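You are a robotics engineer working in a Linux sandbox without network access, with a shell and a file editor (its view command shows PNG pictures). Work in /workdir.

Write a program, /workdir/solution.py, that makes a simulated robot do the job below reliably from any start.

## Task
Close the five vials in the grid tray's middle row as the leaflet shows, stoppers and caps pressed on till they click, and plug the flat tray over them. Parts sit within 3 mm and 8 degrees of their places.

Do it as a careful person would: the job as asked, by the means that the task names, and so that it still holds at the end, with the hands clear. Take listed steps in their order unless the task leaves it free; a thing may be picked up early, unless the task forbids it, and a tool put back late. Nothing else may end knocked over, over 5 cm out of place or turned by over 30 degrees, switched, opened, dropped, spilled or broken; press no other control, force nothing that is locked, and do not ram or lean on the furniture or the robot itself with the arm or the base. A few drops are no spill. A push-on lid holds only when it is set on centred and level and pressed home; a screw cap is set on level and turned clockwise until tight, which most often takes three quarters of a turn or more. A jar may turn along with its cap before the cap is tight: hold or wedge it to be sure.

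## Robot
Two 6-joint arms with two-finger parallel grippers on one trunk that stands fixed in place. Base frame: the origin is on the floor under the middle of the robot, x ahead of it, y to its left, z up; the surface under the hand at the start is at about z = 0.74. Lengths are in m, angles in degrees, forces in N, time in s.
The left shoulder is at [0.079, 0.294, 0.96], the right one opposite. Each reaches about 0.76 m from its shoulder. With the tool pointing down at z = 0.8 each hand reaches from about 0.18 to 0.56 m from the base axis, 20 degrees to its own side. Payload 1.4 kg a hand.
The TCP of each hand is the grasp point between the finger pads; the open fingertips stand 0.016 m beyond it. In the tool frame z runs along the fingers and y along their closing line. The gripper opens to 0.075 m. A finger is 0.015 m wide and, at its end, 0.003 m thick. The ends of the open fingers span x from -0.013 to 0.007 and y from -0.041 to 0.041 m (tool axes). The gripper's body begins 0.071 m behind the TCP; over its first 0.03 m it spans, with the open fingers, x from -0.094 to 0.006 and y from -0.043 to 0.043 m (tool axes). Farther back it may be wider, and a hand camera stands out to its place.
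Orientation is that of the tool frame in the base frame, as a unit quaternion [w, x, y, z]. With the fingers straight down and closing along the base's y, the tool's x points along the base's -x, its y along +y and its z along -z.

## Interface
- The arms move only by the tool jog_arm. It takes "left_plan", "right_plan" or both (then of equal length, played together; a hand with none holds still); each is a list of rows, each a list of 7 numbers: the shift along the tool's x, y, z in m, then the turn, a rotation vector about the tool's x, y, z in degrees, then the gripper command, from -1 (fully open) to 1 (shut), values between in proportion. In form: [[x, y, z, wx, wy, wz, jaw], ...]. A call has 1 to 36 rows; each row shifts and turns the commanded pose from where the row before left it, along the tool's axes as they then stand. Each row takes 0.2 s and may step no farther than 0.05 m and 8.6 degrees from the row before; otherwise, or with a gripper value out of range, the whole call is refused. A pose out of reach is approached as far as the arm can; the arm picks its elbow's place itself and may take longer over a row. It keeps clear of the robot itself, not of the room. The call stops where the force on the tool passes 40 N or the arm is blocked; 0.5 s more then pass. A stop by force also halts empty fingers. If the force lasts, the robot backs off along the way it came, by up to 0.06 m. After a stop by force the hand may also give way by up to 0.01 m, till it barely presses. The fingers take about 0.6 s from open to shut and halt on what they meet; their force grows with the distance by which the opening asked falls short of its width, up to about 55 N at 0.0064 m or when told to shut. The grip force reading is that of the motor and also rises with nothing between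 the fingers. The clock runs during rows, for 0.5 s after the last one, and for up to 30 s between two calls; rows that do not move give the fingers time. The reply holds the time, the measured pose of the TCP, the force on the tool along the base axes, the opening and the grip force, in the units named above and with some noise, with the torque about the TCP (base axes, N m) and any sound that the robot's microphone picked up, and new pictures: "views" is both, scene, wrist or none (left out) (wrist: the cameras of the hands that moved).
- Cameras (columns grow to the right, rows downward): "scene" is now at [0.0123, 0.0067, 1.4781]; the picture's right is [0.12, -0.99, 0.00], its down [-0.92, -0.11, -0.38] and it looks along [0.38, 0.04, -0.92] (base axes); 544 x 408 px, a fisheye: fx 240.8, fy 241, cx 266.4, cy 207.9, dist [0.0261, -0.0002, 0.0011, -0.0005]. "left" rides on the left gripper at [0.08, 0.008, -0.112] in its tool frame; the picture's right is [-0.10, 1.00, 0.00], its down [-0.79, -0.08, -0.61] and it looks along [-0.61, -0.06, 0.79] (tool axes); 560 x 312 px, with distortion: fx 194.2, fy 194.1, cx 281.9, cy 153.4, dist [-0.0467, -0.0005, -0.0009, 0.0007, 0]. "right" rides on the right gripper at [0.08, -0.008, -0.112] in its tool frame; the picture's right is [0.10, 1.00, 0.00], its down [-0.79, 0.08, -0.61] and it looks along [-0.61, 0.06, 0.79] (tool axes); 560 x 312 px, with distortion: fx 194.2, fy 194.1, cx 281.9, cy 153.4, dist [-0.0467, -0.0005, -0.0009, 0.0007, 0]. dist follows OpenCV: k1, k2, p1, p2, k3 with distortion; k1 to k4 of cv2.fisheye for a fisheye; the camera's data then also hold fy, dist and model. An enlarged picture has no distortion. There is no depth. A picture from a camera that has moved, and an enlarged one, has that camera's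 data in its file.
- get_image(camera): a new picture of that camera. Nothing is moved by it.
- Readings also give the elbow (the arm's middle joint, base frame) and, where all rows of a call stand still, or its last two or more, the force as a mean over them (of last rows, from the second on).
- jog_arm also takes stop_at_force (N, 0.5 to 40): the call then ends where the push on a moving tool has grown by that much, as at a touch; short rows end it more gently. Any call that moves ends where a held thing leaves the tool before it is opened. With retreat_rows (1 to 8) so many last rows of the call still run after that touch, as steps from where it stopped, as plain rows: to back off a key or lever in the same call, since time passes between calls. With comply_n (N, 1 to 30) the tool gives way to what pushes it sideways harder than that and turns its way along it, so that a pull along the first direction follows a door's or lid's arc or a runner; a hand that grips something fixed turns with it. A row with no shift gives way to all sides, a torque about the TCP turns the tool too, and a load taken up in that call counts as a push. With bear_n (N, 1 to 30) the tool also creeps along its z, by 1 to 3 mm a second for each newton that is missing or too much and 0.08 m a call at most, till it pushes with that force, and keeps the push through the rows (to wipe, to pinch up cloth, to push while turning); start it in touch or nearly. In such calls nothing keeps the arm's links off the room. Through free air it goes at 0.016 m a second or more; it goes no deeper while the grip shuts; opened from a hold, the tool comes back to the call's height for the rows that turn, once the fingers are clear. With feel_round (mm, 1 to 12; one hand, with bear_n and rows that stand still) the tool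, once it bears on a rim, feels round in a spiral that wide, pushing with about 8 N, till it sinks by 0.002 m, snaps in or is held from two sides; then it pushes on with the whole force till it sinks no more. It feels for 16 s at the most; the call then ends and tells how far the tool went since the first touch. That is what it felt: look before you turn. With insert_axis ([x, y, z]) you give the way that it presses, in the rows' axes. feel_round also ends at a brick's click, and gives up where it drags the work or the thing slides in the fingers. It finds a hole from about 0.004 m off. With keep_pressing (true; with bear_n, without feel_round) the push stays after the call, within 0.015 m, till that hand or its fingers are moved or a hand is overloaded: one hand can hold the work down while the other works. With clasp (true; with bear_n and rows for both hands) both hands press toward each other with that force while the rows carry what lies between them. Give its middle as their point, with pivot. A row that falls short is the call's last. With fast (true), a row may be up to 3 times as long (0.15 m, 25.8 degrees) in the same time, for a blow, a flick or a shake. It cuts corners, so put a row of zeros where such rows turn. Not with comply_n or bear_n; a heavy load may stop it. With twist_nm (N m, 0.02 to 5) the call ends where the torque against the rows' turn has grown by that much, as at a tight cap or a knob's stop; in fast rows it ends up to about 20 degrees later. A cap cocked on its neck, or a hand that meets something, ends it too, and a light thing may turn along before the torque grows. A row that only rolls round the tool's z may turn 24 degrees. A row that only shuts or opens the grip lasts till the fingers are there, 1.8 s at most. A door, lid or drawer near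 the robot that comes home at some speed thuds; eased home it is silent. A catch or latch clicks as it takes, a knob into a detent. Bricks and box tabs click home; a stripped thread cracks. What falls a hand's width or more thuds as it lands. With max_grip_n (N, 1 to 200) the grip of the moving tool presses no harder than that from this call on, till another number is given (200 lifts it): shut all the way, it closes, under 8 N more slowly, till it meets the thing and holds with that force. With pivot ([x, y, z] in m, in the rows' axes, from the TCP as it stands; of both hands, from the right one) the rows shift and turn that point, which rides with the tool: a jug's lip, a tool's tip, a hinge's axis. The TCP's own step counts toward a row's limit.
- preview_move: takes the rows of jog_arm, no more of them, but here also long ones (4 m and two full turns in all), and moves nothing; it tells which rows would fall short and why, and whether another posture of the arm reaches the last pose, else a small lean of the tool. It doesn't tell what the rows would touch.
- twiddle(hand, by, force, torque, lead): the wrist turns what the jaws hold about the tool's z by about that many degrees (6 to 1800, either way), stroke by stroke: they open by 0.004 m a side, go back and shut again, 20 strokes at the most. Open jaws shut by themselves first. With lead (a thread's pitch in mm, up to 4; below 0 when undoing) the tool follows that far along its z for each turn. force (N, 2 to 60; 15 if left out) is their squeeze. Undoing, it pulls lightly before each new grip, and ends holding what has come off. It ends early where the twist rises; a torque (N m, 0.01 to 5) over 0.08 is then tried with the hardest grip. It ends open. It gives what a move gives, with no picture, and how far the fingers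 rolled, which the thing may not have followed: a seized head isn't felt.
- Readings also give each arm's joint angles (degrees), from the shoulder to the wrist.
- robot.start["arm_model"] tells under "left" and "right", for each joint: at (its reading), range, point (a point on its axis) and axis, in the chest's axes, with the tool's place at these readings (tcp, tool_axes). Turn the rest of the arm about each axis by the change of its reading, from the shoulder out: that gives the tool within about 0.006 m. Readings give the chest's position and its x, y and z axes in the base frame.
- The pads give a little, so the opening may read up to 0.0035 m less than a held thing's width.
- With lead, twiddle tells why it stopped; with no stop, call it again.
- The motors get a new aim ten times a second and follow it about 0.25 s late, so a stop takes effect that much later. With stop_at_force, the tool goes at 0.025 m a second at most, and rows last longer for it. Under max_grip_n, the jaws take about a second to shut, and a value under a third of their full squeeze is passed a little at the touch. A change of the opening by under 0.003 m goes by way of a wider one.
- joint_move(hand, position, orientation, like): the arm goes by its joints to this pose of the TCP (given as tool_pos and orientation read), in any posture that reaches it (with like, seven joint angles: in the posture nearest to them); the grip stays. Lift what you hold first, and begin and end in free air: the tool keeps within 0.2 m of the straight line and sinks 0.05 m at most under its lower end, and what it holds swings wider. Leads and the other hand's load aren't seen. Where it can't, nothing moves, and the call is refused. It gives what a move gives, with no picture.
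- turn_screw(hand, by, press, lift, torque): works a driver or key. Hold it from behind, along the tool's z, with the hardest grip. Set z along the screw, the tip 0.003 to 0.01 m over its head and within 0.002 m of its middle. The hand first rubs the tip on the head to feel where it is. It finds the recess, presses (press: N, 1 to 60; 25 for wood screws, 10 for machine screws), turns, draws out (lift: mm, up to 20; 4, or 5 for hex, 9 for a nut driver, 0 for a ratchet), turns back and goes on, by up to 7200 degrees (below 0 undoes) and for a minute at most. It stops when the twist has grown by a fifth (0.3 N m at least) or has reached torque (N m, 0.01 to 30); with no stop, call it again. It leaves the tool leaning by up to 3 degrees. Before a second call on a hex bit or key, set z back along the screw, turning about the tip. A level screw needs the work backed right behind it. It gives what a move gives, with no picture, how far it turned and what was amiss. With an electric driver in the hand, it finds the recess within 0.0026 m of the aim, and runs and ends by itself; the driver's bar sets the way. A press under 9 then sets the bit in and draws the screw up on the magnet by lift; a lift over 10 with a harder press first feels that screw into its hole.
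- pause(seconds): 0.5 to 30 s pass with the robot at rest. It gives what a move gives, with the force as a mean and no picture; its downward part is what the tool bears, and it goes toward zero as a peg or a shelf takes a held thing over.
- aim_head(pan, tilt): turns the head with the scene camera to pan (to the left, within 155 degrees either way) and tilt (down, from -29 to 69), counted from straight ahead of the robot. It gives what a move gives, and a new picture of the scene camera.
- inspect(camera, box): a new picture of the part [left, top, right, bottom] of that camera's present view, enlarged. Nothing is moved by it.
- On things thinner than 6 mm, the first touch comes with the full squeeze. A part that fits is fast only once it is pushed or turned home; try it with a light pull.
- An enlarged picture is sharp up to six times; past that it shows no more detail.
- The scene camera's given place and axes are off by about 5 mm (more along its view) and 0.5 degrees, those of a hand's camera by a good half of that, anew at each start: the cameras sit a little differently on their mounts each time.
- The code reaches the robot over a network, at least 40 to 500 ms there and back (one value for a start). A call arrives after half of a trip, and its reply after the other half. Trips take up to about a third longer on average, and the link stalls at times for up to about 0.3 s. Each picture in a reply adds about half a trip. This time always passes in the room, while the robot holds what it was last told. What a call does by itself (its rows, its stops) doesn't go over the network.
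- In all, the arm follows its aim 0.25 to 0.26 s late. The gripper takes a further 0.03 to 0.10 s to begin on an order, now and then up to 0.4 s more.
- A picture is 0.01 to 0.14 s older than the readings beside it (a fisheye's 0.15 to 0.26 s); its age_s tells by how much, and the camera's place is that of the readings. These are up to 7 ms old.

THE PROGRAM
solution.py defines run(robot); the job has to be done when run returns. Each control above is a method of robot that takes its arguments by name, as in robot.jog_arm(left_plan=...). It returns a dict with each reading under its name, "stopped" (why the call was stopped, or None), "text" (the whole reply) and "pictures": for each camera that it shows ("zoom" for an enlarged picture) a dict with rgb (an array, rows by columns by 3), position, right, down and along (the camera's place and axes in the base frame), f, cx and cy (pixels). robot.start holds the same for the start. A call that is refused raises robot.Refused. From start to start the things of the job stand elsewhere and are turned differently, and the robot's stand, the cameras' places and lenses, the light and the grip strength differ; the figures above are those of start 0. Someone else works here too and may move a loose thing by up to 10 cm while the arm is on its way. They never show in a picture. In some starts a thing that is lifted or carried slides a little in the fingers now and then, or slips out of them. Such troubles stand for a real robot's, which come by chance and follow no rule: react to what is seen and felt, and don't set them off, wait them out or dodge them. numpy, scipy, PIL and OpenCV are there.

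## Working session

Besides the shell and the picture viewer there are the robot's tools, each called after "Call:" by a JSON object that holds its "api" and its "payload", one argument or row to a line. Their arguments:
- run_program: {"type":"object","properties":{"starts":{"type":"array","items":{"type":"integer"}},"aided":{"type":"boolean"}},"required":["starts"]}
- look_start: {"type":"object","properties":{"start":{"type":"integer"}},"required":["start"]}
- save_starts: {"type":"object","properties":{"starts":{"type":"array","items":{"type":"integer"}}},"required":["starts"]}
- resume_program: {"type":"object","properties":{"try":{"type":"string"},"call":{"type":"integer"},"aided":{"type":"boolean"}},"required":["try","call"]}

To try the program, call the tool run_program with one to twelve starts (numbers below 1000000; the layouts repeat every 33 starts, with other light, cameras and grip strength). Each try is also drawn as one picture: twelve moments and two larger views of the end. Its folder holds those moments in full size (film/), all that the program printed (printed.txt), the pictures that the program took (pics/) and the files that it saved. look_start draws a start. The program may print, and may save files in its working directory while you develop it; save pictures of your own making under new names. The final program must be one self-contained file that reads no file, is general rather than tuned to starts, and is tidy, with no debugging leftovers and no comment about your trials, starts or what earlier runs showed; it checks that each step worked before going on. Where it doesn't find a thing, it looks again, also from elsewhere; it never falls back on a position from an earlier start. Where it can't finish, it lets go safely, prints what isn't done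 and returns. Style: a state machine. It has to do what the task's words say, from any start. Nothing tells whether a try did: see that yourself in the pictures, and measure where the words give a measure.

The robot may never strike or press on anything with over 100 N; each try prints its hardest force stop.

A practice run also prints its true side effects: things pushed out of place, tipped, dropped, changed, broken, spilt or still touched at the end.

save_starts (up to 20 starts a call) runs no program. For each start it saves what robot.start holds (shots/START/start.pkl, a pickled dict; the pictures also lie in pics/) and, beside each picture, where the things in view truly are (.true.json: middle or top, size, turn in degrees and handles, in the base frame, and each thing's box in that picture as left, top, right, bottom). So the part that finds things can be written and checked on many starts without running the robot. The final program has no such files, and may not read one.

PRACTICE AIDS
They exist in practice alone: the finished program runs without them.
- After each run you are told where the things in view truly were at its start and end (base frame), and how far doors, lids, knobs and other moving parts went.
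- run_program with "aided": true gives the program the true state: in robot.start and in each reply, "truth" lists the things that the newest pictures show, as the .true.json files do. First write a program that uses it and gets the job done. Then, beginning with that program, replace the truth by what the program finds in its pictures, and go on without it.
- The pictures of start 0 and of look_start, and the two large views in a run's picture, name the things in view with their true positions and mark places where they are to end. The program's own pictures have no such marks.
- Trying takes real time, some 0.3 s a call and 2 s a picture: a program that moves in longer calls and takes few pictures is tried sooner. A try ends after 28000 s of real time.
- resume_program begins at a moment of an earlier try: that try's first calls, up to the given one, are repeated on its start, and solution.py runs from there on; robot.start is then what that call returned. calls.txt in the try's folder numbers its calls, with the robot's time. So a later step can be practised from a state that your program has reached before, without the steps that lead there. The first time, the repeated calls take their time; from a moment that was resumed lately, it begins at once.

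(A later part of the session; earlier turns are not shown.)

```bash
cd /workdir && ls -la . src dev runs | head -120 && cat runs/010_start4/printed.txt | head -150
```

```text
.:
total 76
drwxr-xr-x  9 agent agent  4096 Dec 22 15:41 .
drwxr-xr-x 22 root  root   4096 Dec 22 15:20 ..
drwxr-xr-x  2 agent agent  4096 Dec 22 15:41 __pycache__
drwxr-xr-x  3 agent agent  4096 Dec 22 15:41 dev
drwxr-xr-x  2 agent agent  4096 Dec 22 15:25 pics
drwxr-xr-x 26 agent agent  4096 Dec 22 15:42 runs
drwxr-xr-x 22 agent agent  4096 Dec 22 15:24 shots
-rw-r--r--  1 agent agent 34274 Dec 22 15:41 solution.py
drwxr-xr-x  2 agent agent  4096 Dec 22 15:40 src
drwxr-xr-x  3 agent agent  4096 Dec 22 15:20 start0

dev:
total 196
drwxr-xr-x 3 agent agent   4096 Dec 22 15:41 .
drwxr-xr-x 9 agent agent   4096 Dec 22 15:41 ..
drwxr-xr-x 2 agent agent   4096 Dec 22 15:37 __pycache__
-rw-r--r-- 1 agent agent   5450 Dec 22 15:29 base.py
-rwxr-xr-x 1 agent agent    151 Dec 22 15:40 build.sh
-rw-r--r-- 1 agent agent 113215 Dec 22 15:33 cal.pkl
-rw-r--r-- 1 agent agent   1685 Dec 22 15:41 e1.py
-rw-r--r-- 1 agent agent   4908 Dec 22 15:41 e_common.py
-rw-r--r-- 1 agent agent    327 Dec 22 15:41 ed.py
-rw-r--r-- 1 agent agent    747 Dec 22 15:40 env.py
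-rw-r--r-- 1 agent agent    130 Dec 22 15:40 exp_head.py
-rw-r--r-- 1 agent agent    926 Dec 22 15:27 mont.py
-rw-r--r-- 1 agent agent    966 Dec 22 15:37 plot.py
-rw-r--r-- 1 agent agent   1877 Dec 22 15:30 t1.py
-rw-r--r-- 1 agent agent   1291 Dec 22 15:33 t2.py
-rw-r--r-- 1 agent agent   1707 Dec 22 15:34 t3.py
-rw-r--r-- 1 agent agent    783 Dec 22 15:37 t4.py
-rw-r--r-- 1 agent agent   2223 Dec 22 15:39 t5.py
-rw-r--r-- 1 agent agent   1190 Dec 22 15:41 t6.py
-rw-r--r-- 1 agent agent   2962 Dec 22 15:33 trayfit.py

runs:
total 104
drwxr-xr-x 26 agent agent 4096 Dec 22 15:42 .
drwxr-xr-x  9 agent agent 4096 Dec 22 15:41 ..
drwxr-xr-x  3 agent agent 4096 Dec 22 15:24 002_start1
drwxr-xr-x  4 agent agent 4096 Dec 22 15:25 003_start1
drwxr-xr-x  4 agent agent 4096 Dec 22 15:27 004_start0
drwxr-xr-x  4 agent agent 4096 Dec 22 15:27 004_start3
drwxr-xr-x  4 agent agent 4096 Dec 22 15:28 005_start0
drwxr-xr-x  4 agent agent 4096 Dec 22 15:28 005_start1
drwxr-xr-x  4 agent agent 4096 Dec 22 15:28 005_start10
drwxr-xr-x  4 agent agent 4096 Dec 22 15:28 005_start14
drwxr-xr-x  4 agent agent 4096 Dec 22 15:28 005_start16
drwxr-xr-x  4 agent agent 4096 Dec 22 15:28 005_start2
drwxr-xr-x  4 agent agent 4096 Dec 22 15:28 005_start3
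drwxr-xr-x  4 agent agent 4096 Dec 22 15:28 005_start4
drwxr-xr-x  4 agent agent 4096 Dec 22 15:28 005_start5
drwxr-xr-x  4 agent agent 4096 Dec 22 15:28 005_start7
drwxr-xr-x  4 agent agent 4096 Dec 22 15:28 005_start8
drwxr-xr-x  4 agent agent 4096 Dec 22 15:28 005_start9
drwxr-xr-x  4 agent agent 4096 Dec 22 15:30 006_start5
drwxr-xr-x  4 agent agent 4096 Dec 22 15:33 007_start1
drwxr-xr-x  4 agent agent 4096 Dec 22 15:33 007_start4
drwxr-xr-x  4 agent agent 4096 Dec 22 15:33 007_start5
drwxr-xr-x  4 agent agent 4096 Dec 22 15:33 007_start7
drwxr-xr-x  4 agent agent 4096 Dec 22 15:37 008_start7
drwxr-xr-x  4 agent agent 4096 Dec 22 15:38 009_start1
drwxr-xr-x  4 agent agent 4096 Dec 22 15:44 010_start4

src:
total 40
drwxr-xr-x 2 agent agent  4096 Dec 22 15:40 .
drwxr-xr-x 9 agent agent  4096 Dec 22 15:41 ..
-rw-r--r-- 1 agent agent 12097 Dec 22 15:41 10_geometry.py
-rw-r--r-- 1 agent agent  6479 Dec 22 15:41 20_models.py
-rw-r--r-- 1 agent agent  8975 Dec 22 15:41 30_arm.py
right mount False [0. 0. 0.]
right cal [1.4 1.7 0.8 1.  1.4 1.7] [ 0.3 -0.7 -0.5 -2.7  1.2  1.9]
left mount False [0. 0. 0.]
left cal [0.2 1.3 1.3 1.1 0.8 1.8] [-0.2 -0.2 -0.   0.3 -1.  -2.4]
vial seen [0.2 4.4 2.1] 0.81 238
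  near [ 0.4 -0.9 -0.1] 0.71 214
  settle True 2 [-0.2  0.4  0. ]
  gripped 0.0231 [0.3 0.2 0.4] 1.3 0.65 149
  tray [-0.6 -0.3 -1.6] 0.2 0.9 265
  held [0.6 1.5 4.3] 1.1 0.08 18
    settled True 8 [ 0.  -0.   2.2] F [-4.6  1.5 -1.1] w 0.0231  
    down [0.6 0.3 1.3] F [-3.5  1.5  1.6] w 0.0231  
    down [-0.   0.3 -0.3] F [ 0.6 -0.3  2.4] w 0.0231  
    down [-0.4 -0.1 -3.7] F [-1.5  0.8  1.2] w 0.0231  
    down [-0.5 -0.8 -6.2] F [-0.2  0.2  2.7] w 0.0231  
    down [-0.2 -0.4 -9. ] F [0.3 0.5 3. ] w 0.0231  
    down [ -0.1  -0.2 -11.8] F [-0.1 -0.6  2.5] w 0.0231  
    down [ -0.3  -0.7 -14.5] F [-0.3  0.7  3.4] w 0.0231  
    down [ -0.5  -0.6 -16.1] F [1.1 0.9 6.8] w 0.0231  
    down [ -0.3   0.2 -16.7] F [ 3.5 -2.1 11.7] w 0.0231  
    TRUTH ([0.529, 0.099, 0.776], 0, [0.752, 0.8]) [[0.532, 0.056, 0.754]]
stopper seen [-1.   0.3 -0.5] 0.89 82
  near [ 0.2  0.  -0.3] 0.81 74
  settle False 10 [ 1.  -0.9  0.3]
  gripped 0.0173 [-2.5 -0.1  1.4] 1.4 0.8 45
  tray [-0.3 -0.  -1.9] 0.3 0.92 278
  held [ 0.7 -0.3 -0.6] 1.1 1.0 56
    settled True 6 [ 0.1 -0.2  1.8] F [ 6.9 -1.9 -1.5] w 0.0173  
    down [-1.4  0.6  0.1] F [ 7.  -2.8  2.2] w 0.0173  
    down [-1.   1.1 -0. ] F [ 4.5 -2.4  2. ] w 0.0173  
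    down [-1.   0.9 -0.4] F [0.6 0.  3.3] w 0.0173  
    down [-1.4  0.6 -1.3] F [ 5.4 -2.1  7.5] w 0.0173  
    down [-1.3  0.6 -2. ] F [ 3.2 -1.3 10.9] w 0.0173  
    TRUTH ([0.53, 0.098, 0.803], 40, [0.79, 0.817]) [[0.532, 0.056, 0.754]]
    press [-0.2  0.  14.5] F [-0.1 -0.6  2.9] w 0.0049  
    press [-0.2 -0.3 10.8] F [-0.4 -0.1  3.5] w 0.0049  
    press [-0.2 -0.   9.2] F [-0.9  0.7  4.5] w 0.0049  
    press [-2.2  0.9  5.9] F [-4.7  3.2  4.7] w 0.0049  
    press [-0.3  0.7  2.7] F [-1.3  0.1  4.2] w 0.005  
    press [-0.5  0.2  1.5] F [ 5.9 -2.3  8.8] w 0.005  ['heard: snap']
    press [-0.  -0.1  0.5] F [ 2.8 -1.2 11.4] w 0.005  
    press [ 0.8  0.4 -0.3] F [ 1.8 -1.4 16.4] w 0.005  
    press [ 0.6 -0.1 -0.8] F [ 0.  -1.1 16.4] w 0.005  
    press [ 0.2 -0.4 -1.6] F [ 0.8 -0.4 20.1] w 0.005  
    press [ 0.1 -0.8 -2.3] F [-2.8  2.3 23.7] w 0.005  
    press [ 0.2 -0.8 -3. ] F [-6.3  3.  26.7] w 0.005  
    press [-0.7 -0.3 -4.8] F [-4.8  2.3 29.7] w 0.005  
    press [-1.8  0.3 -7.6] F [-4.   2.1 28.6] w 0.005  
    press [ -2.9   0.4 -10.3] F [-5.5  3.  31. ] w 0.005  
    press [ -3.    0.8 -10.9] F [-4.8  2.6 34.7] w 0.005  
    TRUTH ([0.529, 0.099, 0.798], 0, [0.791, 0.804]) [[0.532, 0.056, 0.754]]
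cap seen [0.2 0.5 0.5] 0.97 83
  near [-0.7 -0.6 -0. ] 0.91 74
  settle True 2 [ 0.  -0.1  0.2]
  gripped 0.0241 [-0.8 -1.2  0.5] 0.1 1.0 40
  tray [-0.2 -0.8 -2. ] 0.3 0.9 269
  held [ 0.4  0.3 -0.3] 0.5 0.98 40
    settled True 11 [-0.2 -0.3  3.8] F [ 4.3 -1.   1. ] w 0.024  
    down [ 0.2 -0.7  3.4] F [-0.3  1.1  1.9] w 0.024  
    down [ 0.  -0.3  1.5] F [ 0.3 -1.4  2.6] w 0.024  
    down [-0.4  0.  -0.2] F [0.1 0.  1.7] w 0.024  
    down [ 0.2 -0.9 -1.7] F [-0.6  0.7  2.1] w 0.024  
    down [ 0.6 -0.4 -2.9] F [-0.9  0.   2.7] w 0.024  
    down [ 0.5 -0.3 -5.2] F [-1.1  1.1  3.1] w 0.024  
    down [-0.1 -0.  -7.5] F [ 0.  -0.2  2.3] w 0.024  
    down [  0.3   0.2 -10.1] F [-0.8  0.3  3.1] w 0.024  
    down [  0.5   0.2 -10.5] F [-0.7  0.9  4.8] w 0.024  
    down [  1.2   0.2 -11.1] F [-1.5  0.8  7. ] w 0.024  
    down [  2.    0.  -12.2] F [-5.   2.   9.3] w 0.024  
    TRUTH ([0.529, 0.099, 0.801], 0, [0.794, 0.808]) [[0.532, 0.056, 0.754]]
    press [-1.8 -0.  13.4] F [ 7.6 -2.6  0.8] w 0.0042  
    press [-4.   1.3 10.6] F [ 5.2 -1.9 -0.4] w 0.0042  
    press [-3.1  1.1  8.8] F [ 4.  -2.2  0.7] w 0.0042  
    press [-3.3  0.6  6.6] F [ 2.6 -1.3  1. ] w 0.0042  
    press [-3.2  0.5  4.9] F [ 0.9 -0.2  2.8] w 0.0042  
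    press [-2.5  0.2  3.5] F [0.7 0.8 2.8] w 0.0042  
    press [-3.4  1.   0.8] F [ 1.8 -1.2  6.4] w 0.0042  
    press [-3.6  1.  -0.3] F [-7.5  3.8  6. ] w 0.0042  
    press [-3.7  0.8 -1.1] F [-1.7  0.3 10.5] w 0.0042  
    press [-3.9  1.4 -1.8] F [ 0.8 -1.1 17. ] w 0.0042  
    press [-4.   1.2 -2.7] F [-9.1  4.4 18.5] w 0.0042  
    press [-4.3  1.  -3.3] F [-3.7  1.7 22.6] w 0.0042  
    press [-4.   2.  -3.8] F [-4.   1.  26.9] w 0.0042  
    press [-4.6  2.4 -5.3] F [-5.1  1.6 28.8] w 0.0042  
    press [-5.7  2.1 -8. ] F [-5.2  2.  29.2] w 0.0042  
    press [ -6.1   2.6 -10.5] F [-8.8  3.1 31.6] w 0.0042  
    TRUTH ([0.529, 0.099, 0.801], 0, [0.794, 0.808]) [[0.532, 0.055, 0.754]]
Traceback (most recent call last):
  File "solution.py", line 693, in run
    held=pick(a,kind,t[1],bearing(t[1]-base),pitch)
  File "solution.py", line 663, in pick
    a.go(Pose(np.r_[G(p).p[:2],0.86],R),G(p)+Z*(sh.height-gh+0.02),opening=2*sh.radius+0.016,rest=3)
    ~~~~^^^^^^^^^^^^^^^^^^^^^^^^^^^^^^^^^^^^^^^^^^^^^^^^^^^^^^^^^^^^^^^^^^^^^^^^^^^^^^^^^^^^^^^^^^^^
  File "solution.py", line 572, in go
    raise Trouble(f"the {self.side} arm stopped short: {self.reply['stopped'] or 'out of reach'}")
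<run_path>.Trouble: the left arm stopped short: out of reach
```

```bash
cd /workdir && cat src/10_geometry.py
```

```text
"""Closes five vials in the grid tray's middle row and plugs the cover tray over them."""
import itertools
from collections import namedtuple

import cv2
import numpy as np
from scipy.ndimage import map_coordinates
from scipy.spatial.transform import Rotation

MM = 1e-3
DEG = np.pi / 180
X, Y, Z = np.eye(3)
TABLE = 0.74


# ---------------------------------------------------------------- geometry

def norm(v):
    return np.linalg.norm(v, axis=-1)


def unit(v):
    return v / (norm(v)[..., None] + 1e-12)


def wrap(angle, period=2 * np.pi):
    return (angle + period / 2) % period - period / 2


def bearing(v):
    return np.arctan2(v[1], v[0])


def turn(rotvec):
    return cv2.Rodrigues(np.array(rotvec, float))[0]


def turn_of(matrix):
    return Rotation.from_matrix(matrix).as_rotvec()


def circle(count):
    angle = (np.arange(count) + 0.5) * 2 * np.pi / count
    return np.c_[np.cos(angle), np.sin(angle), np.zeros(count)]


def leaning(heading, pitch):
    """Tool axes with a level closing line and the fingers `pitch` off straight down, toward `heading`."""
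    return turn(Z * heading) @ turn(-Y * pitch) @ np.diag([-1.0, 1.0, -1.0])


class Pose:
    """A rigid placement; calling it carries points from its own frame to the outer one."""

    def __init__(self, p=(0, 0, 0), R=None):
        self.p = np.array(p, float)
        self.R = np.eye(3) if R is None else R

    def __call__(self, points):
        return np.asarray(points) @ self.R.T + self.p

    def __matmul__(self, other):
        return Pose(self(other.p), self.R @ other.R)

    def __add__(self, shift):
        return Pose(self.p + shift, self.R)

    @property
    def inverse(self):
        return Pose(-self.p @ self.R, self.R.T)

    @property
    def tilt(self):
        return np.arccos(np.clip(self.R[2, 2], -1, 1))

    def stepped(self, step):
        return Pose(self.p + step[:3], turn(step[3:]) @ self.R)

    def step_to(self, other):
        return np.r_[other.p - self.p, turn_of(other.R @ self.R.T)]


def robust_fit(residual, x, spread, scale, rounds=3):
    """Gauss-Newton with Cauchy weights and a zero-mean prior of the given spread."""
    for _ in range(rounds):
        r = residual(x)
        jacobian = np.stack([(residual(x + 1e-6 * e) - r) / 1e-6 for e in np.eye(len(x))], 1)
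        weighted = jacobian.T / (scale ** 2 + r ** 2)
        x = x - np.linalg.solve(weighted @ jacobian + np.diag(spread ** -2.0), weighted @ r + x / spread ** 2)
    return x


# ---------------------------------------------------------------- pictures

class View:
    """A picture with its lens and the pose (right, down, along) of its camera."""

    def __init__(self, picture, pose=None):
        self.rgb = np.asarray(picture["rgb"], np.float32)
        self.size = np.array(self.rgb.shape[1::-1])
        self.focal = np.array([picture["f"], picture.get("fy", picture["f"])])
        self.centre = np.array([picture["cx"], picture["cy"]])
        self.model = picture.get("model")
        self.dist = np.array(picture.get("dist", ()), float)
        u, _, v = np.linalg.svd(np.array([picture[axis] for axis in ("right", "down", "along")]).T)
        self.pose = pose or Pose(picture["position"], u @ v)
        self.clear = np.pad(np.ones(self.size[::-1] - 6, np.uint8), 3)
        self.tool = None

    def pixels(self, flat):
        """Pixels of points on the camera's plane at unit depth."""
        k, r2 = self.dist, (flat ** 2).sum(-1, keepdims=True)
        if self.model == "fisheye":
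            r = np.sqrt(r2) + 1e-12
            a = np.arctan(r)
            flat = flat * a / r * (1 + k[0] * a ** 2 + k[1] * a ** 4 + k[2] * a ** 6 + k[3] * a ** 8)
        elif len(k):
            r2 = np.minimum(r2, 5.0)
            skew = k[[3, 2]]
            flat = flat * (1 + k[0] * r2 + k[1] * r2 ** 2 + k[4] * r2 ** 3 + 2 * (flat @ skew)[..., None]) + skew * r2
        return self.centre + self.focal * flat

    def flat(self, pixels):
        flat = (np.asarray(pixels, float) - self.centre) / self.focal
        if not len(self.dist):
            return flat
        undistort = cv2.fisheye.undistortPoints if self.model == "fisheye" else cv2.undistortPoints
        return undistort(flat.reshape(-1, 1, 2), np.eye(3), self.dist).reshape(flat.shape)

    def project(self, points):
        local = (np.asarray(points) - self.pose.p) @ self.pose.R
        return self.pixels(local[..., :2] / np.maximum(local[..., 2:], 1e-3))

    def on_level(self, pixels, height):
        flat = self.flat(pixels)
        rays = np.concatenate([flat, np.ones_like(flat[..., :1])], -1) @ self.pose.R.T
        return self.pose.p + rays * (height - self.pose.p[2]) / rays[..., 2:]

    def shows(self, pixels):
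        at = np.clip(pixels + 0.5, 0, self.size - 1).astype(int)
        return self.clear[at[..., 1], at[..., 0]] > 0

    def mask(self, corners):
        """Leaves the part of the picture that a convex body takes up out of all matching."""
        pixels = self.project(corners).clip(-5000, 5000).round().astype(np.int32)
        cv2.fillConvexPoly(self.clear, cv2.convexHull(pixels), 0)

    def sample(self, points):
        """Colours at a grid of points in the room; zero outside the picture."""
        return cv2.remap(self.rgb, self.project(points).astype(np.float32), None, cv2.INTER_LINEAR)

    def scale_at(self, point):
        """Pixels per metre at a point."""
        return self.focal[0] / max((point - self.pose.p) @ self.pose.R[:, 2], 0.02)

    def box_around(self, point, radius):
        """The box whose enlargement shows `radius` round the point."""
        local = self.pose.inverse(point)
        middle, half = local[:2] / local[2], radius / local[2]
        wanted = np.r_[middle - half, middle + half]
        box = np.r_[self.pixels(middle) - 5, self.pixels(middle) + 5]
        gain = 0.7 * self.focal[0] / (1 + (middle @ middle + half if self.model == "fisheye" else 0))
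        for _ in range(12):
            corners = self.flat(box[[[0, 1], [2, 1], [0, 3], [2, 3]]])
            box += gain * (wanted - np.r_[corners.min(0), corners.max(0)])
            box = np.clip(box, [0, 0, 16, 16], np.r_[self.size - 16, self.size])
        return [int(round(v)) for v in box]


def blueness(rgb):
    return (rgb[..., 2] - rgb[..., 1]) / 100


def darkness(rgb):
    return -np.sqrt(np.maximum(rgb[..., 1], 0) / 30)


def whiteness(rgb):
    return rgb.min(-1) / 150


def greyness(rgb):
    return 4 * (rgb[..., 0] - rgb[..., 1]) / (rgb[..., 1] + 30)


def find_edges(image, pixels, normals, reach):
    """Along each normal: the offset of the steepest fall (of colour pictures, change) and its size."""
    pace = 0.25 if reach <= 4 else 0.5
    gap = int(round(2 / pace))
    offsets = np.arange(-reach - 1, reach + 1.01, pace)
    at = pixels[:, None] + normals[:, None] * offsets[:, None]
    layers = np.moveaxis(np.atleast_3d(image), 2, 0)
    profiles = np.stack([map_coordinates(layer, [at[..., 1], at[..., 0]], order=1, mode="nearest")
                         for layer in layers], -1)
    fall = profiles[:, :-gap] - profiles[:, gap:]
    fall = fall[..., 0] if len(layers) == 1 else norm(fall)
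    offsets = offsets[gap // 2:-gap // 2]
    peak = (fall * (1 - 0.4 * (offsets / reach) ** 2)).argmax(1)
    size = fall[np.arange(len(peak)), peak]
    weight = np.clip(fall - 0.5 * size[:, None], 0, None) * (abs(offsets - offsets[peak, None]) < 2.5) + 1e-9
    return weight @ offsets / weight.sum(1), size


def drawn(view, outline, pose):
    """A model's edge points, their pixels and their outward normals in the picture."""
    eye = pose.inverse(view.pose.p)
    points, outward = outline(eye)
    pixels = view.project(pose(points))
    along = view.project(pose(points + 1e-5 * unit(np.cross(points - eye, outward)))) - pixels
    return points, pixels, unit(np.c_[along[:, 1], -along[:, 0]])


def seek(view, image, outline, guess, radius, contrast):
    """Shifts a model across the line of sight, by `radius` at most, to where most of its edges are met."""
    scale = view.scale_at(guess.p)
    smooth = cv2.GaussianBlur(image, (0, 0), 0.8)
    slope = np.stack(np.gradient(smooth)[::-1], -1) * view.clear[..., None]
    slope = cv2.GaussianBlur(slope / (norm(slope)[..., None] + contrast), (0, 0), 0.6 * MM * scale)
    _, pixels, normals = drawn(view, outline, guess)
    steps = np.arange(-radius, radius, 0.7 * MM)
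    shifts = np.stack(np.meshgrid(steps, steps), -1).reshape(-1, 2)
    at = np.clip(pixels + shifts[:, None] * scale + 0.5, 0, view.size - 1).astype(int)
    score = -(slope[at[..., 1], at[..., 0]] * normals).sum((1, 2)) * (1 - 0.2 * (norm(shifts) / radius) ** 2)
    return guess + view.pose.R[:, :2] @ shifts[score.argmax()]


class Match(namedtuple("Match", "pose share count")):
    """A fitted pose, with the share and the number of the model's edge points that the picture bears out."""

    @property
    def merit(self):
        return self.count * self.share


def match_edges(view, image, outline, guess, spread, reaches, contrast, axes=None, start=None):
    """Moves a model from `guess` till its edges lie on those of the picture.

    `outline(eye)` gives edge points and their outward normals in the model's frame, `spread` how far
    the pose may be off along and about `axes`, `reaches` the search widths of the rounds in metres.
    """
    frame = np.kron(np.eye(2), np.eye(3) if axes is None else axes)
    x = np.zeros(6) if start is None else frame.T @ guess.step_to(start)
    scale = view.scale_at(guess.p)
    share, count = 0.0, 0
    for reach in reaches:
        reach = max(2.0, np.ceil(reach * scale))
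        pose = guess.stepped(frame @ x)
        points, pixels, normals = drawn(view, outline, pose)
        keep = view.shows(pixels)
        if keep.sum() < 12:
            return Match(pose, 0.0, 0)
        points, pixels, normals = points[keep], pixels[keep], normals[keep]
        offset, size = find_edges(image, pixels, normals, reach)
        found, edges = size > contrast, pixels + normals * offset[:, None]

        def residual(trial):
            moved = view.project(guess.stepped(frame @ trial)(points[found]))
            return ((moved - edges[found]) * normals[found]).sum(1)

        x = robust_fit(residual, x, np.asarray(spread) / 3, reach / 4)
        count = int((abs(residual(x)) < max(0.8, 0.2 * MM * scale)).sum())
        share = count / len(points)
    return Match(guess.stepped(frame @ x), share, count)


class Turned:
    """A solid of revolution about z, from (radius, height) pairs in mm."""

    def __init__(self, *profile):
        self.radii, self.heights = np.array(profile, float).T * MM
        self.radius, self.height = self.radii.max(), self.heights[-1]

    def holds(self, points):
        return norm(points[..., :2]) < np.interp(points[..., 2], self.heights, self.radii, 0, 0)

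    def outline(self, eye):
        """Points and normals of the silhouette as seen from `eye`."""
        ring = circle(48)
        points = [ring * r + Z * h for r, h in zip(self.radii, self.heights)]
        tangents = [np.cross(Z, ring)] * len(points)
        for r0, h0, r1, h1 in zip(self.radii, self.heights, self.radii[1:], self.heights[1:]):
            cosine = (r0 + (r1 - r0) / (h1 - h0) * (eye[2] - h0)) / (norm(eye[:2]) + 1e-9)
            steps = np.linspace(0, 1, int((h1 - h0) / MM) + 2)[1:-1, None]
            for side in (-1, 1) if abs(cosine) < 1 else ():
                out = turn(Z * (bearing(eye) + side * np.arccos(cosine))) @ X
                line = out * (r1 - r0) + Z * (h1 - h0)
                points.append(out * r0 + Z * h0 + steps * line)
                tangents.append(np.tile(line, (len(steps), 1)))
        points = np.concatenate(points)
        rays = unit(points - eye)
        normals = unit(np.cross(rays, np.concatenate(tangents)))
        normals *= np.sign((normals[:, :2] * points[:, :2]).sum(1))[:, None]
        grazing = (points + 0.06 * MM * normals)[:, None] + rays[:, None] * np.arange(-30, 30, 0.3)[:, None] * MM
        free = ~self.holds(grazing).any(1)
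        return points[free], normals[free]
```

```bash
cd /workdir && cat src/20_models.py src/30_arm.py
```

```text
# ---------------------------------------------------------------- shapes

STOPPER = Turned((5.5, 0), (6.25, 1), (6.25, 9), (9.5, 9.1), (9.5, 12.4), (8.9, 13))
CAP = Turned((12.8, 0), (12.8, 10.5), (12.5, 10.6), (12.5, 13.1), (11.7, 13.9))
VIAL = Turned((11, 0), (12.4, 1.5), (12.4, 32), (11.5, 35.5), (8, 40), (8, 44), (10, 44.3), (10, 47.3), (9.3, 48))
VIAL_LIP = Turned((9.5, 44), (10, 44.5), (10, 47.3), (9.3, 48))
POWDER = Turned((10.4, 1.5), (11.2, 2.5), (11.2, 13.2))

TRAY_HALF = np.array([137, 64]) * MM
TRAY_TOP = TABLE + 28 * MM
HOLE_PITCH = 44 * MM
HOLE_RADIUS = 13 * MM
HOLES = np.array([[i * HOLE_PITCH, j * 38 * MM, 0] for j in (0, -1, 1) for i in range(-2, 3)])
SOCKETS = np.array([[-122, 0, 0], [122, 0, 0]]) * MM


def vial_outline(eye):
    parts = [shape.outline(eye) for shape in (VIAL, VIAL_LIP, POWDER)]
    return tuple(np.concatenate(each) for each in zip(*parts))


def straight_edge(a, b, count):
    return np.linspace(a, b, count + 2)[1:-1]


def tray_outline(eye):
    """Edges of the grid tray's top face; the normals point from white to dark."""
    out = np.tile(circle(16), (len(HOLES), 1))
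    bore = np.repeat(HOLES, 16, 0) + out * HOLE_RADIUS
    chamfer_seen = ((eye - bore) * (Z - out)).sum(1) > 0
    points, normals = [bore + np.where(chamfer_seen[:, None], -Z, out) * MM], [-out]
    for axis, side in itertools.product((0, 1), (-1, 1)):
        normal, along = np.eye(3)[axis] * side, np.eye(3)[1 - axis] * (TRAY_HALF[1 - axis] - 8 * MM)
        middle = normal * (TRAY_HALF[axis] - 0.3 * MM) - Z * 0.3 * MM
        points.append(straight_edge(middle - along, middle + along, 12 + 14 * axis))
        normals.append(np.tile(normal, (len(points[-1]), 1)))
    points, normals = np.concatenate(points), np.concatenate(normals)
    return points, across_sight(points, np.cross(Z, normals), normals, eye)


def across_sight(points, tangents, outward, eye):
    """Normals of edges that are square to the line of sight, on the side of `outward`."""
    normals = unit(np.cross(points - eye, tangents))
    return normals * np.sign((normals * outward).sum(-1))[:, None]


FINGER_TIP = 16 * MM
FINGER_FLAT = 6.5 * MM


def finger_flare(back):
    """The tool x of a finger's flared edge, `back` behind its tip."""
    return np.interp(back, np.array([0, 36, 62, 90]) * MM, np.array([-2.5, -31, -80, -94]) * MM)


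def finger_thickness(back):
    return np.interp(back, np.array([0, 33, 66, 90]) * MM, np.array([2.5, 9.5, 30, 30]) * MM)


def finger_slabs(opening, margin):
    """Corners of the convex pieces of both fingers, in the tool's frame."""
    backs = np.array([0, 33, 48, 62, 88]) * MM - margin
    return [np.array([[x, side * (opening / 2 + y), FINGER_TIP - back] for back in pair
                      for x in (finger_flare(back) - margin, FINGER_FLAT + margin)
                      for y in (-margin, finger_thickness(back) + margin)])
            for side in (-1, 1) for pair in zip(backs, backs[1:])]


FINGER_EDGE = np.array([[-18.0, 0, -4], [-2.5, 0, 16], [6.5, 0, 16], [6.5, 2.5, 16], [6.5, 6.8, -4]]) * MM


def fingertips_outline(eye, opening):
    points, normals = [], []
    for side in (-1, 1):
        corners = (FINGER_EDGE + Y * opening / 2) * [1, side, 1]
        for a, b, count, outward in zip(corners, corners[1:], (14, 6, 6, 16), (-Y * side, -Y * side, Z, Y * side)):
            points.append(straight_edge(a, b, count))
            normals.append(across_sight(points[-1], b - a, outward, eye))
    return np.concatenate(points), np.concatenate(normals)


def level_grid(middle, half, pace, height):
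    """Points of a level grid; rows run along x, columns along y."""
    xs, ys = (np.arange(m - h, m + h, pace) for m, h in zip(middle, np.broadcast_to(half, 2)))
    return np.stack(np.broadcast_arrays(xs[:, None], ys, height), -1)


def hole_spots(view, near, radius):
    """Round dark spots of a hole's size on the level of the tray's top."""
    pace = 1.5 * MM
    grid = level_grid(near[:2], radius, pace, TRAY_TOP)
    white = whiteness(view.sample(grid))
    dark = white < 0.82 * cv2.morphologyEx(white, cv2.MORPH_CLOSE, np.ones((27, 27)))
    dark = cv2.morphologyEx(dark.astype(np.uint8), cv2.MORPH_OPEN, np.ones((3, 3)))
    _, _, stats, middles = cv2.connectedComponentsWithStats(dark)
    area = stats[:, 4] * pace ** 2 / (np.pi * HOLE_RADIUS ** 2)
    fill = stats[:, 4] / stats[:, 2:4].max(1).clip(1) ** 2
    spots = middles[(area > 0.55) & (area < 1.6) & (fill > 0.55)]
    return grid[0, 0] + np.c_[spots[:, ::-1] * pace, np.zeros(len(spots))]


def tray_guesses(spots, expected, count=8):
    """The placements of the hole grid that explain most spots, each with its pairs (spot, hole)."""
    seen, model = spots[:, 0] + 1j * spots[:, 1], HOLES[:, 0] + 1j * HOLES[:, 1]
    guesses = []
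    for a, b in itertools.permutations(seen, 2):
        factor = (b - a) / HOLE_PITCH
        if factor.imag < 0 or not 0.82 < abs(factor) < 1.2:
            continue
        for middle in a - factor * model:
            gaps = abs(seen[:, None] - middle - factor * model)
            near = np.flatnonzero(gaps.min(1) < 10 * MM)
            score = (1 - gaps.min(1)[near] / (20 * MM)).sum() - 10 * abs(middle - complex(*expected[:2]))
            guesses.append((score, middle, np.angle(factor), near, gaps.argmin(1)[near]))
    kept = []
    for _, middle, angle, near, holes in sorted(guesses, key=lambda guess: -guess[0]):
        pose = Pose([middle.real, middle.imag, TRAY_TOP], turn(Z * angle))
        if len(near) < 4 or len(kept) == count:
            break
        if all(norm(pose(SOCKETS) - other(SOCKETS)).max() > 25 * MM for other, _, _ in kept):
            kept.append((pose, spots[near], HOLES[holes]))
    return kept


def find_tray(view, near, radius, spread):
    """The best match of the grid tray within `radius` of a point, or None."""
    matches = []
    for guess, spots, holes in tray_guesses(hole_spots(view, near, radius + 0.15), near):
        pixels = view.project(spots)
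        step = robust_fit(lambda x: (view.project(guess.stepped(x)(holes)) - pixels).ravel(),
                          np.zeros(6), np.asarray(spread), 1.5, 6)
        matches.append(match_edges(view, whiteness(view.rgb), tray_outline, guess, spread,
                                   (3 * MM, 1.5 * MM, 0), 0.08, start=guess.stepped(step)))
    best = max(matches, key=lambda match: match.merit, default=None)
    return best if best and best.share > 0.45 and best.count > 70 else None


# ---------------------------------------------------------------- arms

class Trouble(Exception):
    """A step did not work out as expected."""


class Chain:
    """Kinematics of one arm, from the robot's own model of it."""
    JOINTS = [0, 1, 3, 4, 5, 6]

    def __init__(self, model, chest):
        self.home = np.array(model["at"])[self.JOINTS] * DEG
        self.low, self.high = np.array(model["range"])[self.JOINTS].T * DEG
        self.points = np.array(model["point"])[self.JOINTS] + chest
        self.axes = unit(np.array(model["axis"])[self.JOINTS])
        u, _, v = np.linalg.svd(np.array(model["tool_axes"]).T)
        self.tool = Pose(np.array(model["tcp"]) + chest, u @ v)

    def forward(self, q):
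        """The tool's pose and Jacobian."""
        link, axes, points = Pose(), [], []
        for axis, point, angle in zip(self.axes, self.points, q - self.home):
            axes.append(link.R @ axis)
            points.append(link(point))
            R = turn(axis * angle)
            link = link @ Pose(point - R @ point, R)
        tool = link @ self.tool
        return tool, np.r_[np.cross(axes, tool.p - np.array(points)).T, np.array(axes).T]

    def solve(self, goal):
        """Joint angles, elbow up, that reach the pose, or None."""
        swing = wrap(bearing(goal.p - 0.2 * goal.R[:, 2] - self.points[0]) - bearing(self.points[3] - self.points[0]))
        q = np.r_[self.home[0] + swing * self.axes[0, 2], np.array([40, 80, 40, 90, 0]) * DEG]
        weight = np.array([1, 1, 1, 0.2, 0.2, 0.2])
        before = np.inf
        for _ in range(30):
            tool, jacobian = self.forward(q)
            miss, jacobian = tool.step_to(goal) * weight, jacobian * weight[:, None]
            if norm(miss) < 0.05 * MM:
                return q
            if norm(miss) > 0.98 * before:
                break
            before = norm(miss)
            step = jacobian.T @ np.linalg.solve(jacobian @ jacobian.T + 1e-4 * np.eye(6), miss)
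            q = np.clip(q + step * min(1, 0.6 / abs(step).max()), self.low, self.high)
        return None


def rows_between(start, goal, jaw, pace, least=1):
    shift, spin = goal.p - start.p, turn_of(start.R.T @ goal.R)
    count = int(max(least, np.ceil(norm(shift) / pace), np.ceil(norm(spin) / min(8 * DEG, 5 * pace))))
    return [[*map(float, shift @ start.R @ turn(spin * i / count) / count),
             *map(float, spin / count / DEG), float(jaw)] for i in range(count)]


class Arm:
    """One arm, moved in true poses: a model fitted to its camera's pictures corrects the readings."""
    OPEN = 75 * MM
    # joint zeros, sag of the pitch joints, shift and turn at the tool, shift and turn of the head camera's frame
    SPREAD = np.r_[np.array([1.2, 1.5, 1.5, 3, 2, 3, 0.6, 0.6, 0.6, 0.4, 0.5]) * DEG, [0.7 * MM] * 3,
                   [0.3 * DEG] * 3, 8 * MM, 8 * MM, 2 * MM, 0.4 * DEG]

    def __init__(self, robot, side):
        self.robot, self.side = robot, side
        self.chain = Chain(robot.start["arm_model"][side], np.array(robot.start["chest position"]))
        self.errors = np.zeros(len(self.SPREAD))
        self.sightings = []
        self.take(robot.start)
        self.aim = self.read
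        self.asked_opening = self.opening
        self.lens = robot.start["pictures"][side]
        self.given_mount = self.mount = self.read.inverse @ View(self.lens).pose

    def take(self, reply):
        w, x, y, z = reply[self.side + "_orientation"]
        self.read = Pose(reply[self.side + "_tool_pos"], Rotation.from_quat([x, y, z, w]).as_matrix())
        self.q = np.array(reply[self.side + "_joint angles"])[Chain.JOINTS] * DEG
        self.opening = reply[self.side + "_gripper_width"]
        self.force = np.array(reply.get(self.side + "_mean force", reply[self.side + "_ft_force"]))
        self.reply = reply

    def corrected(self, read, q, errors):
        upper, fore, hand = np.sin(np.cumsum(q[1:4]) - [0, 0.24, 0])
        sag = errors[6:11] + np.array([0.4, 0.3, 0.6, 0.9, 0.5]) * DEG
        bent = q + errors[:6] + [0, sag[0] * upper + sag[1] * fore, sag[2] * fore, sag[3] * hand,
                                 sag[4] * np.cos(q[4]), 0]
        tool = self.chain.forward(bent)[0] @ self.chain.forward(q)[0].inverse @ read
        return Pose(errors[17:20], turn(Z * errors[20])) @ tool @ Pose().stepped(errors[11:17])

    @property
    def pose(self):
        return self.corrected(self.read, self.q, self.errors)

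    def reading_for(self, goal):
        """The reading and joint angles at which the tool truly is at `goal`; the angles are None out of reach."""
        read, q = goal, self.chain.solve(goal)
        for _ in range(2):
            if q is not None:
                read = goal @ self.corrected(read, q, self.errors).inverse @ read
                q = self.chain.solve(read)
        return read, q

    def learn(self, true_pose):
        """Refits the error model with the tool's present true pose; gives the sightings' misses in mm."""
        self.sightings.append((self.read, self.q, true_pose))
        weight = np.r_[[1 / MM] * 3, [4 / DEG] * 3]

        def misses(errors):
            return np.concatenate([self.corrected(read, q, errors).step_to(seen) * weight
                                   for read, q, seen in self.sightings])

        for scale in (5.0, 1.2):
            self.errors = robust_fit(misses, self.errors, self.SPREAD * scale, scale, 2)
        return norm(misses(self.errors).reshape(-1, 6)[:, :3])

    def jog(self, rows, **options):
        for first in range(0, len(rows), 36):
            self.take(self.robot.jog_arm(**{self.side + "_plan": rows[first:first + 36]}, **options))
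            if self.reply["stopped"] or "out of reach" in self.reply["text"]:
                self.aim = self.read
                return False
        return True

    def drive(self, aims, pace=30 * MM, opening=None, rest=0, **options):
        """Takes the commanded pose through `aims`; tells whether it got there."""
        if opening is not None:
            self.asked_opening = opening
        jaw = np.clip(1 - 2 * self.asked_opening / self.OPEN, -1, 1)
        rows = []
        for aim in aims:
            rows += rows_between(self.aim, aim, jaw, pace)
            self.aim = aim
        return self.jog(rows + [[0, 0, 0, 0, 0, 0, float(jaw)]] * rest, **options)

    def go(self, *goals, pace=30 * MM, opening=None, rest=0):
        """Moves through free air along straight lines."""
        if not self.drive([self.reading_for(goal)[0] for goal in goals], pace, opening, rest):
            raise Trouble(f"the {self.side} arm stopped short: {self.reply['stopped'] or 'out of reach'}")
        self.aim = self.aim.stepped(0.3 * self.aim.step_to(self.read))

    def nudge(self, step, pace=5 * MM, rest=1, **options):
        """Adds a shift, or a shift and a turn, to the commanded pose."""
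        return self.drive([self.aim.stepped(np.r_[step, np.zeros(6 - len(step))])], pace, rest=rest, **options)

    def settle(self, goal, within, point=np.zeros(3), tries=10):
        """Corrects for the joints' friction till a point of the tool is where it would be at `goal`."""
        for _ in range(tries):
            miss, step = goal(point) - self.pose(point), self.pose.step_to(goal)
            if norm(miss / within) < 1 and norm(step[3:]) < 1.2 * DEG:
                return True
            self.nudge(np.r_[0.7 * miss, 0.4 * step[3:]])
        return norm((goal(point) - self.pose(point)) / within) < 1

    def grip(self, opening, force=200):
        self.drive([], opening=opening, rest=3, max_grip_n=force)

    def as_view(self, picture):
        view = View(picture)
        read = view.pose @ self.given_mount.inverse
        view.tool = self.corrected(read, self.q, self.errors)
        view.pose = view.tool @ self.mount
        for slab in finger_slabs(self.opening, 0.8 * MM):
            view.mask(view.tool(slab))
        return view

    def look(self):
        return self.as_view(self.robot.get_image(camera=self.side)["pictures"][self.side])

    def enlarge(self, point, radius):
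        box = View(self.lens, self.pose @ self.mount).box_around(point, radius)
        return self.robot.inspect(camera=self.side, box=box)["pictures"]["zoom"]

    def look_at(self, point, radius):
        return self.as_view(self.enlarge(point, radius))

    def find_mount(self):
        """Finds where the camera sits from a picture of the open fingertips."""
        view = View(self.enlarge(self.pose(Z * 8 * MM), 32 * MM), self.given_mount)
        match = max((match_edges(view, darkness(view.rgb), lambda eye: fingertips_outline(eye, self.OPEN), Pose(shift),
                                 [0.02] * 3 + [0.5 * DEG] * 3, (6 * MM, 3 * MM, MM, 0, 0), 0.12)
                     for shift in (0 * X, 4 * MM * X, -4 * MM * X)), key=lambda each: each.count)
        if match.share > 0.6:
            self.mount = match.pose.inverse @ self.given_mount
        return match.share > 0.6
```

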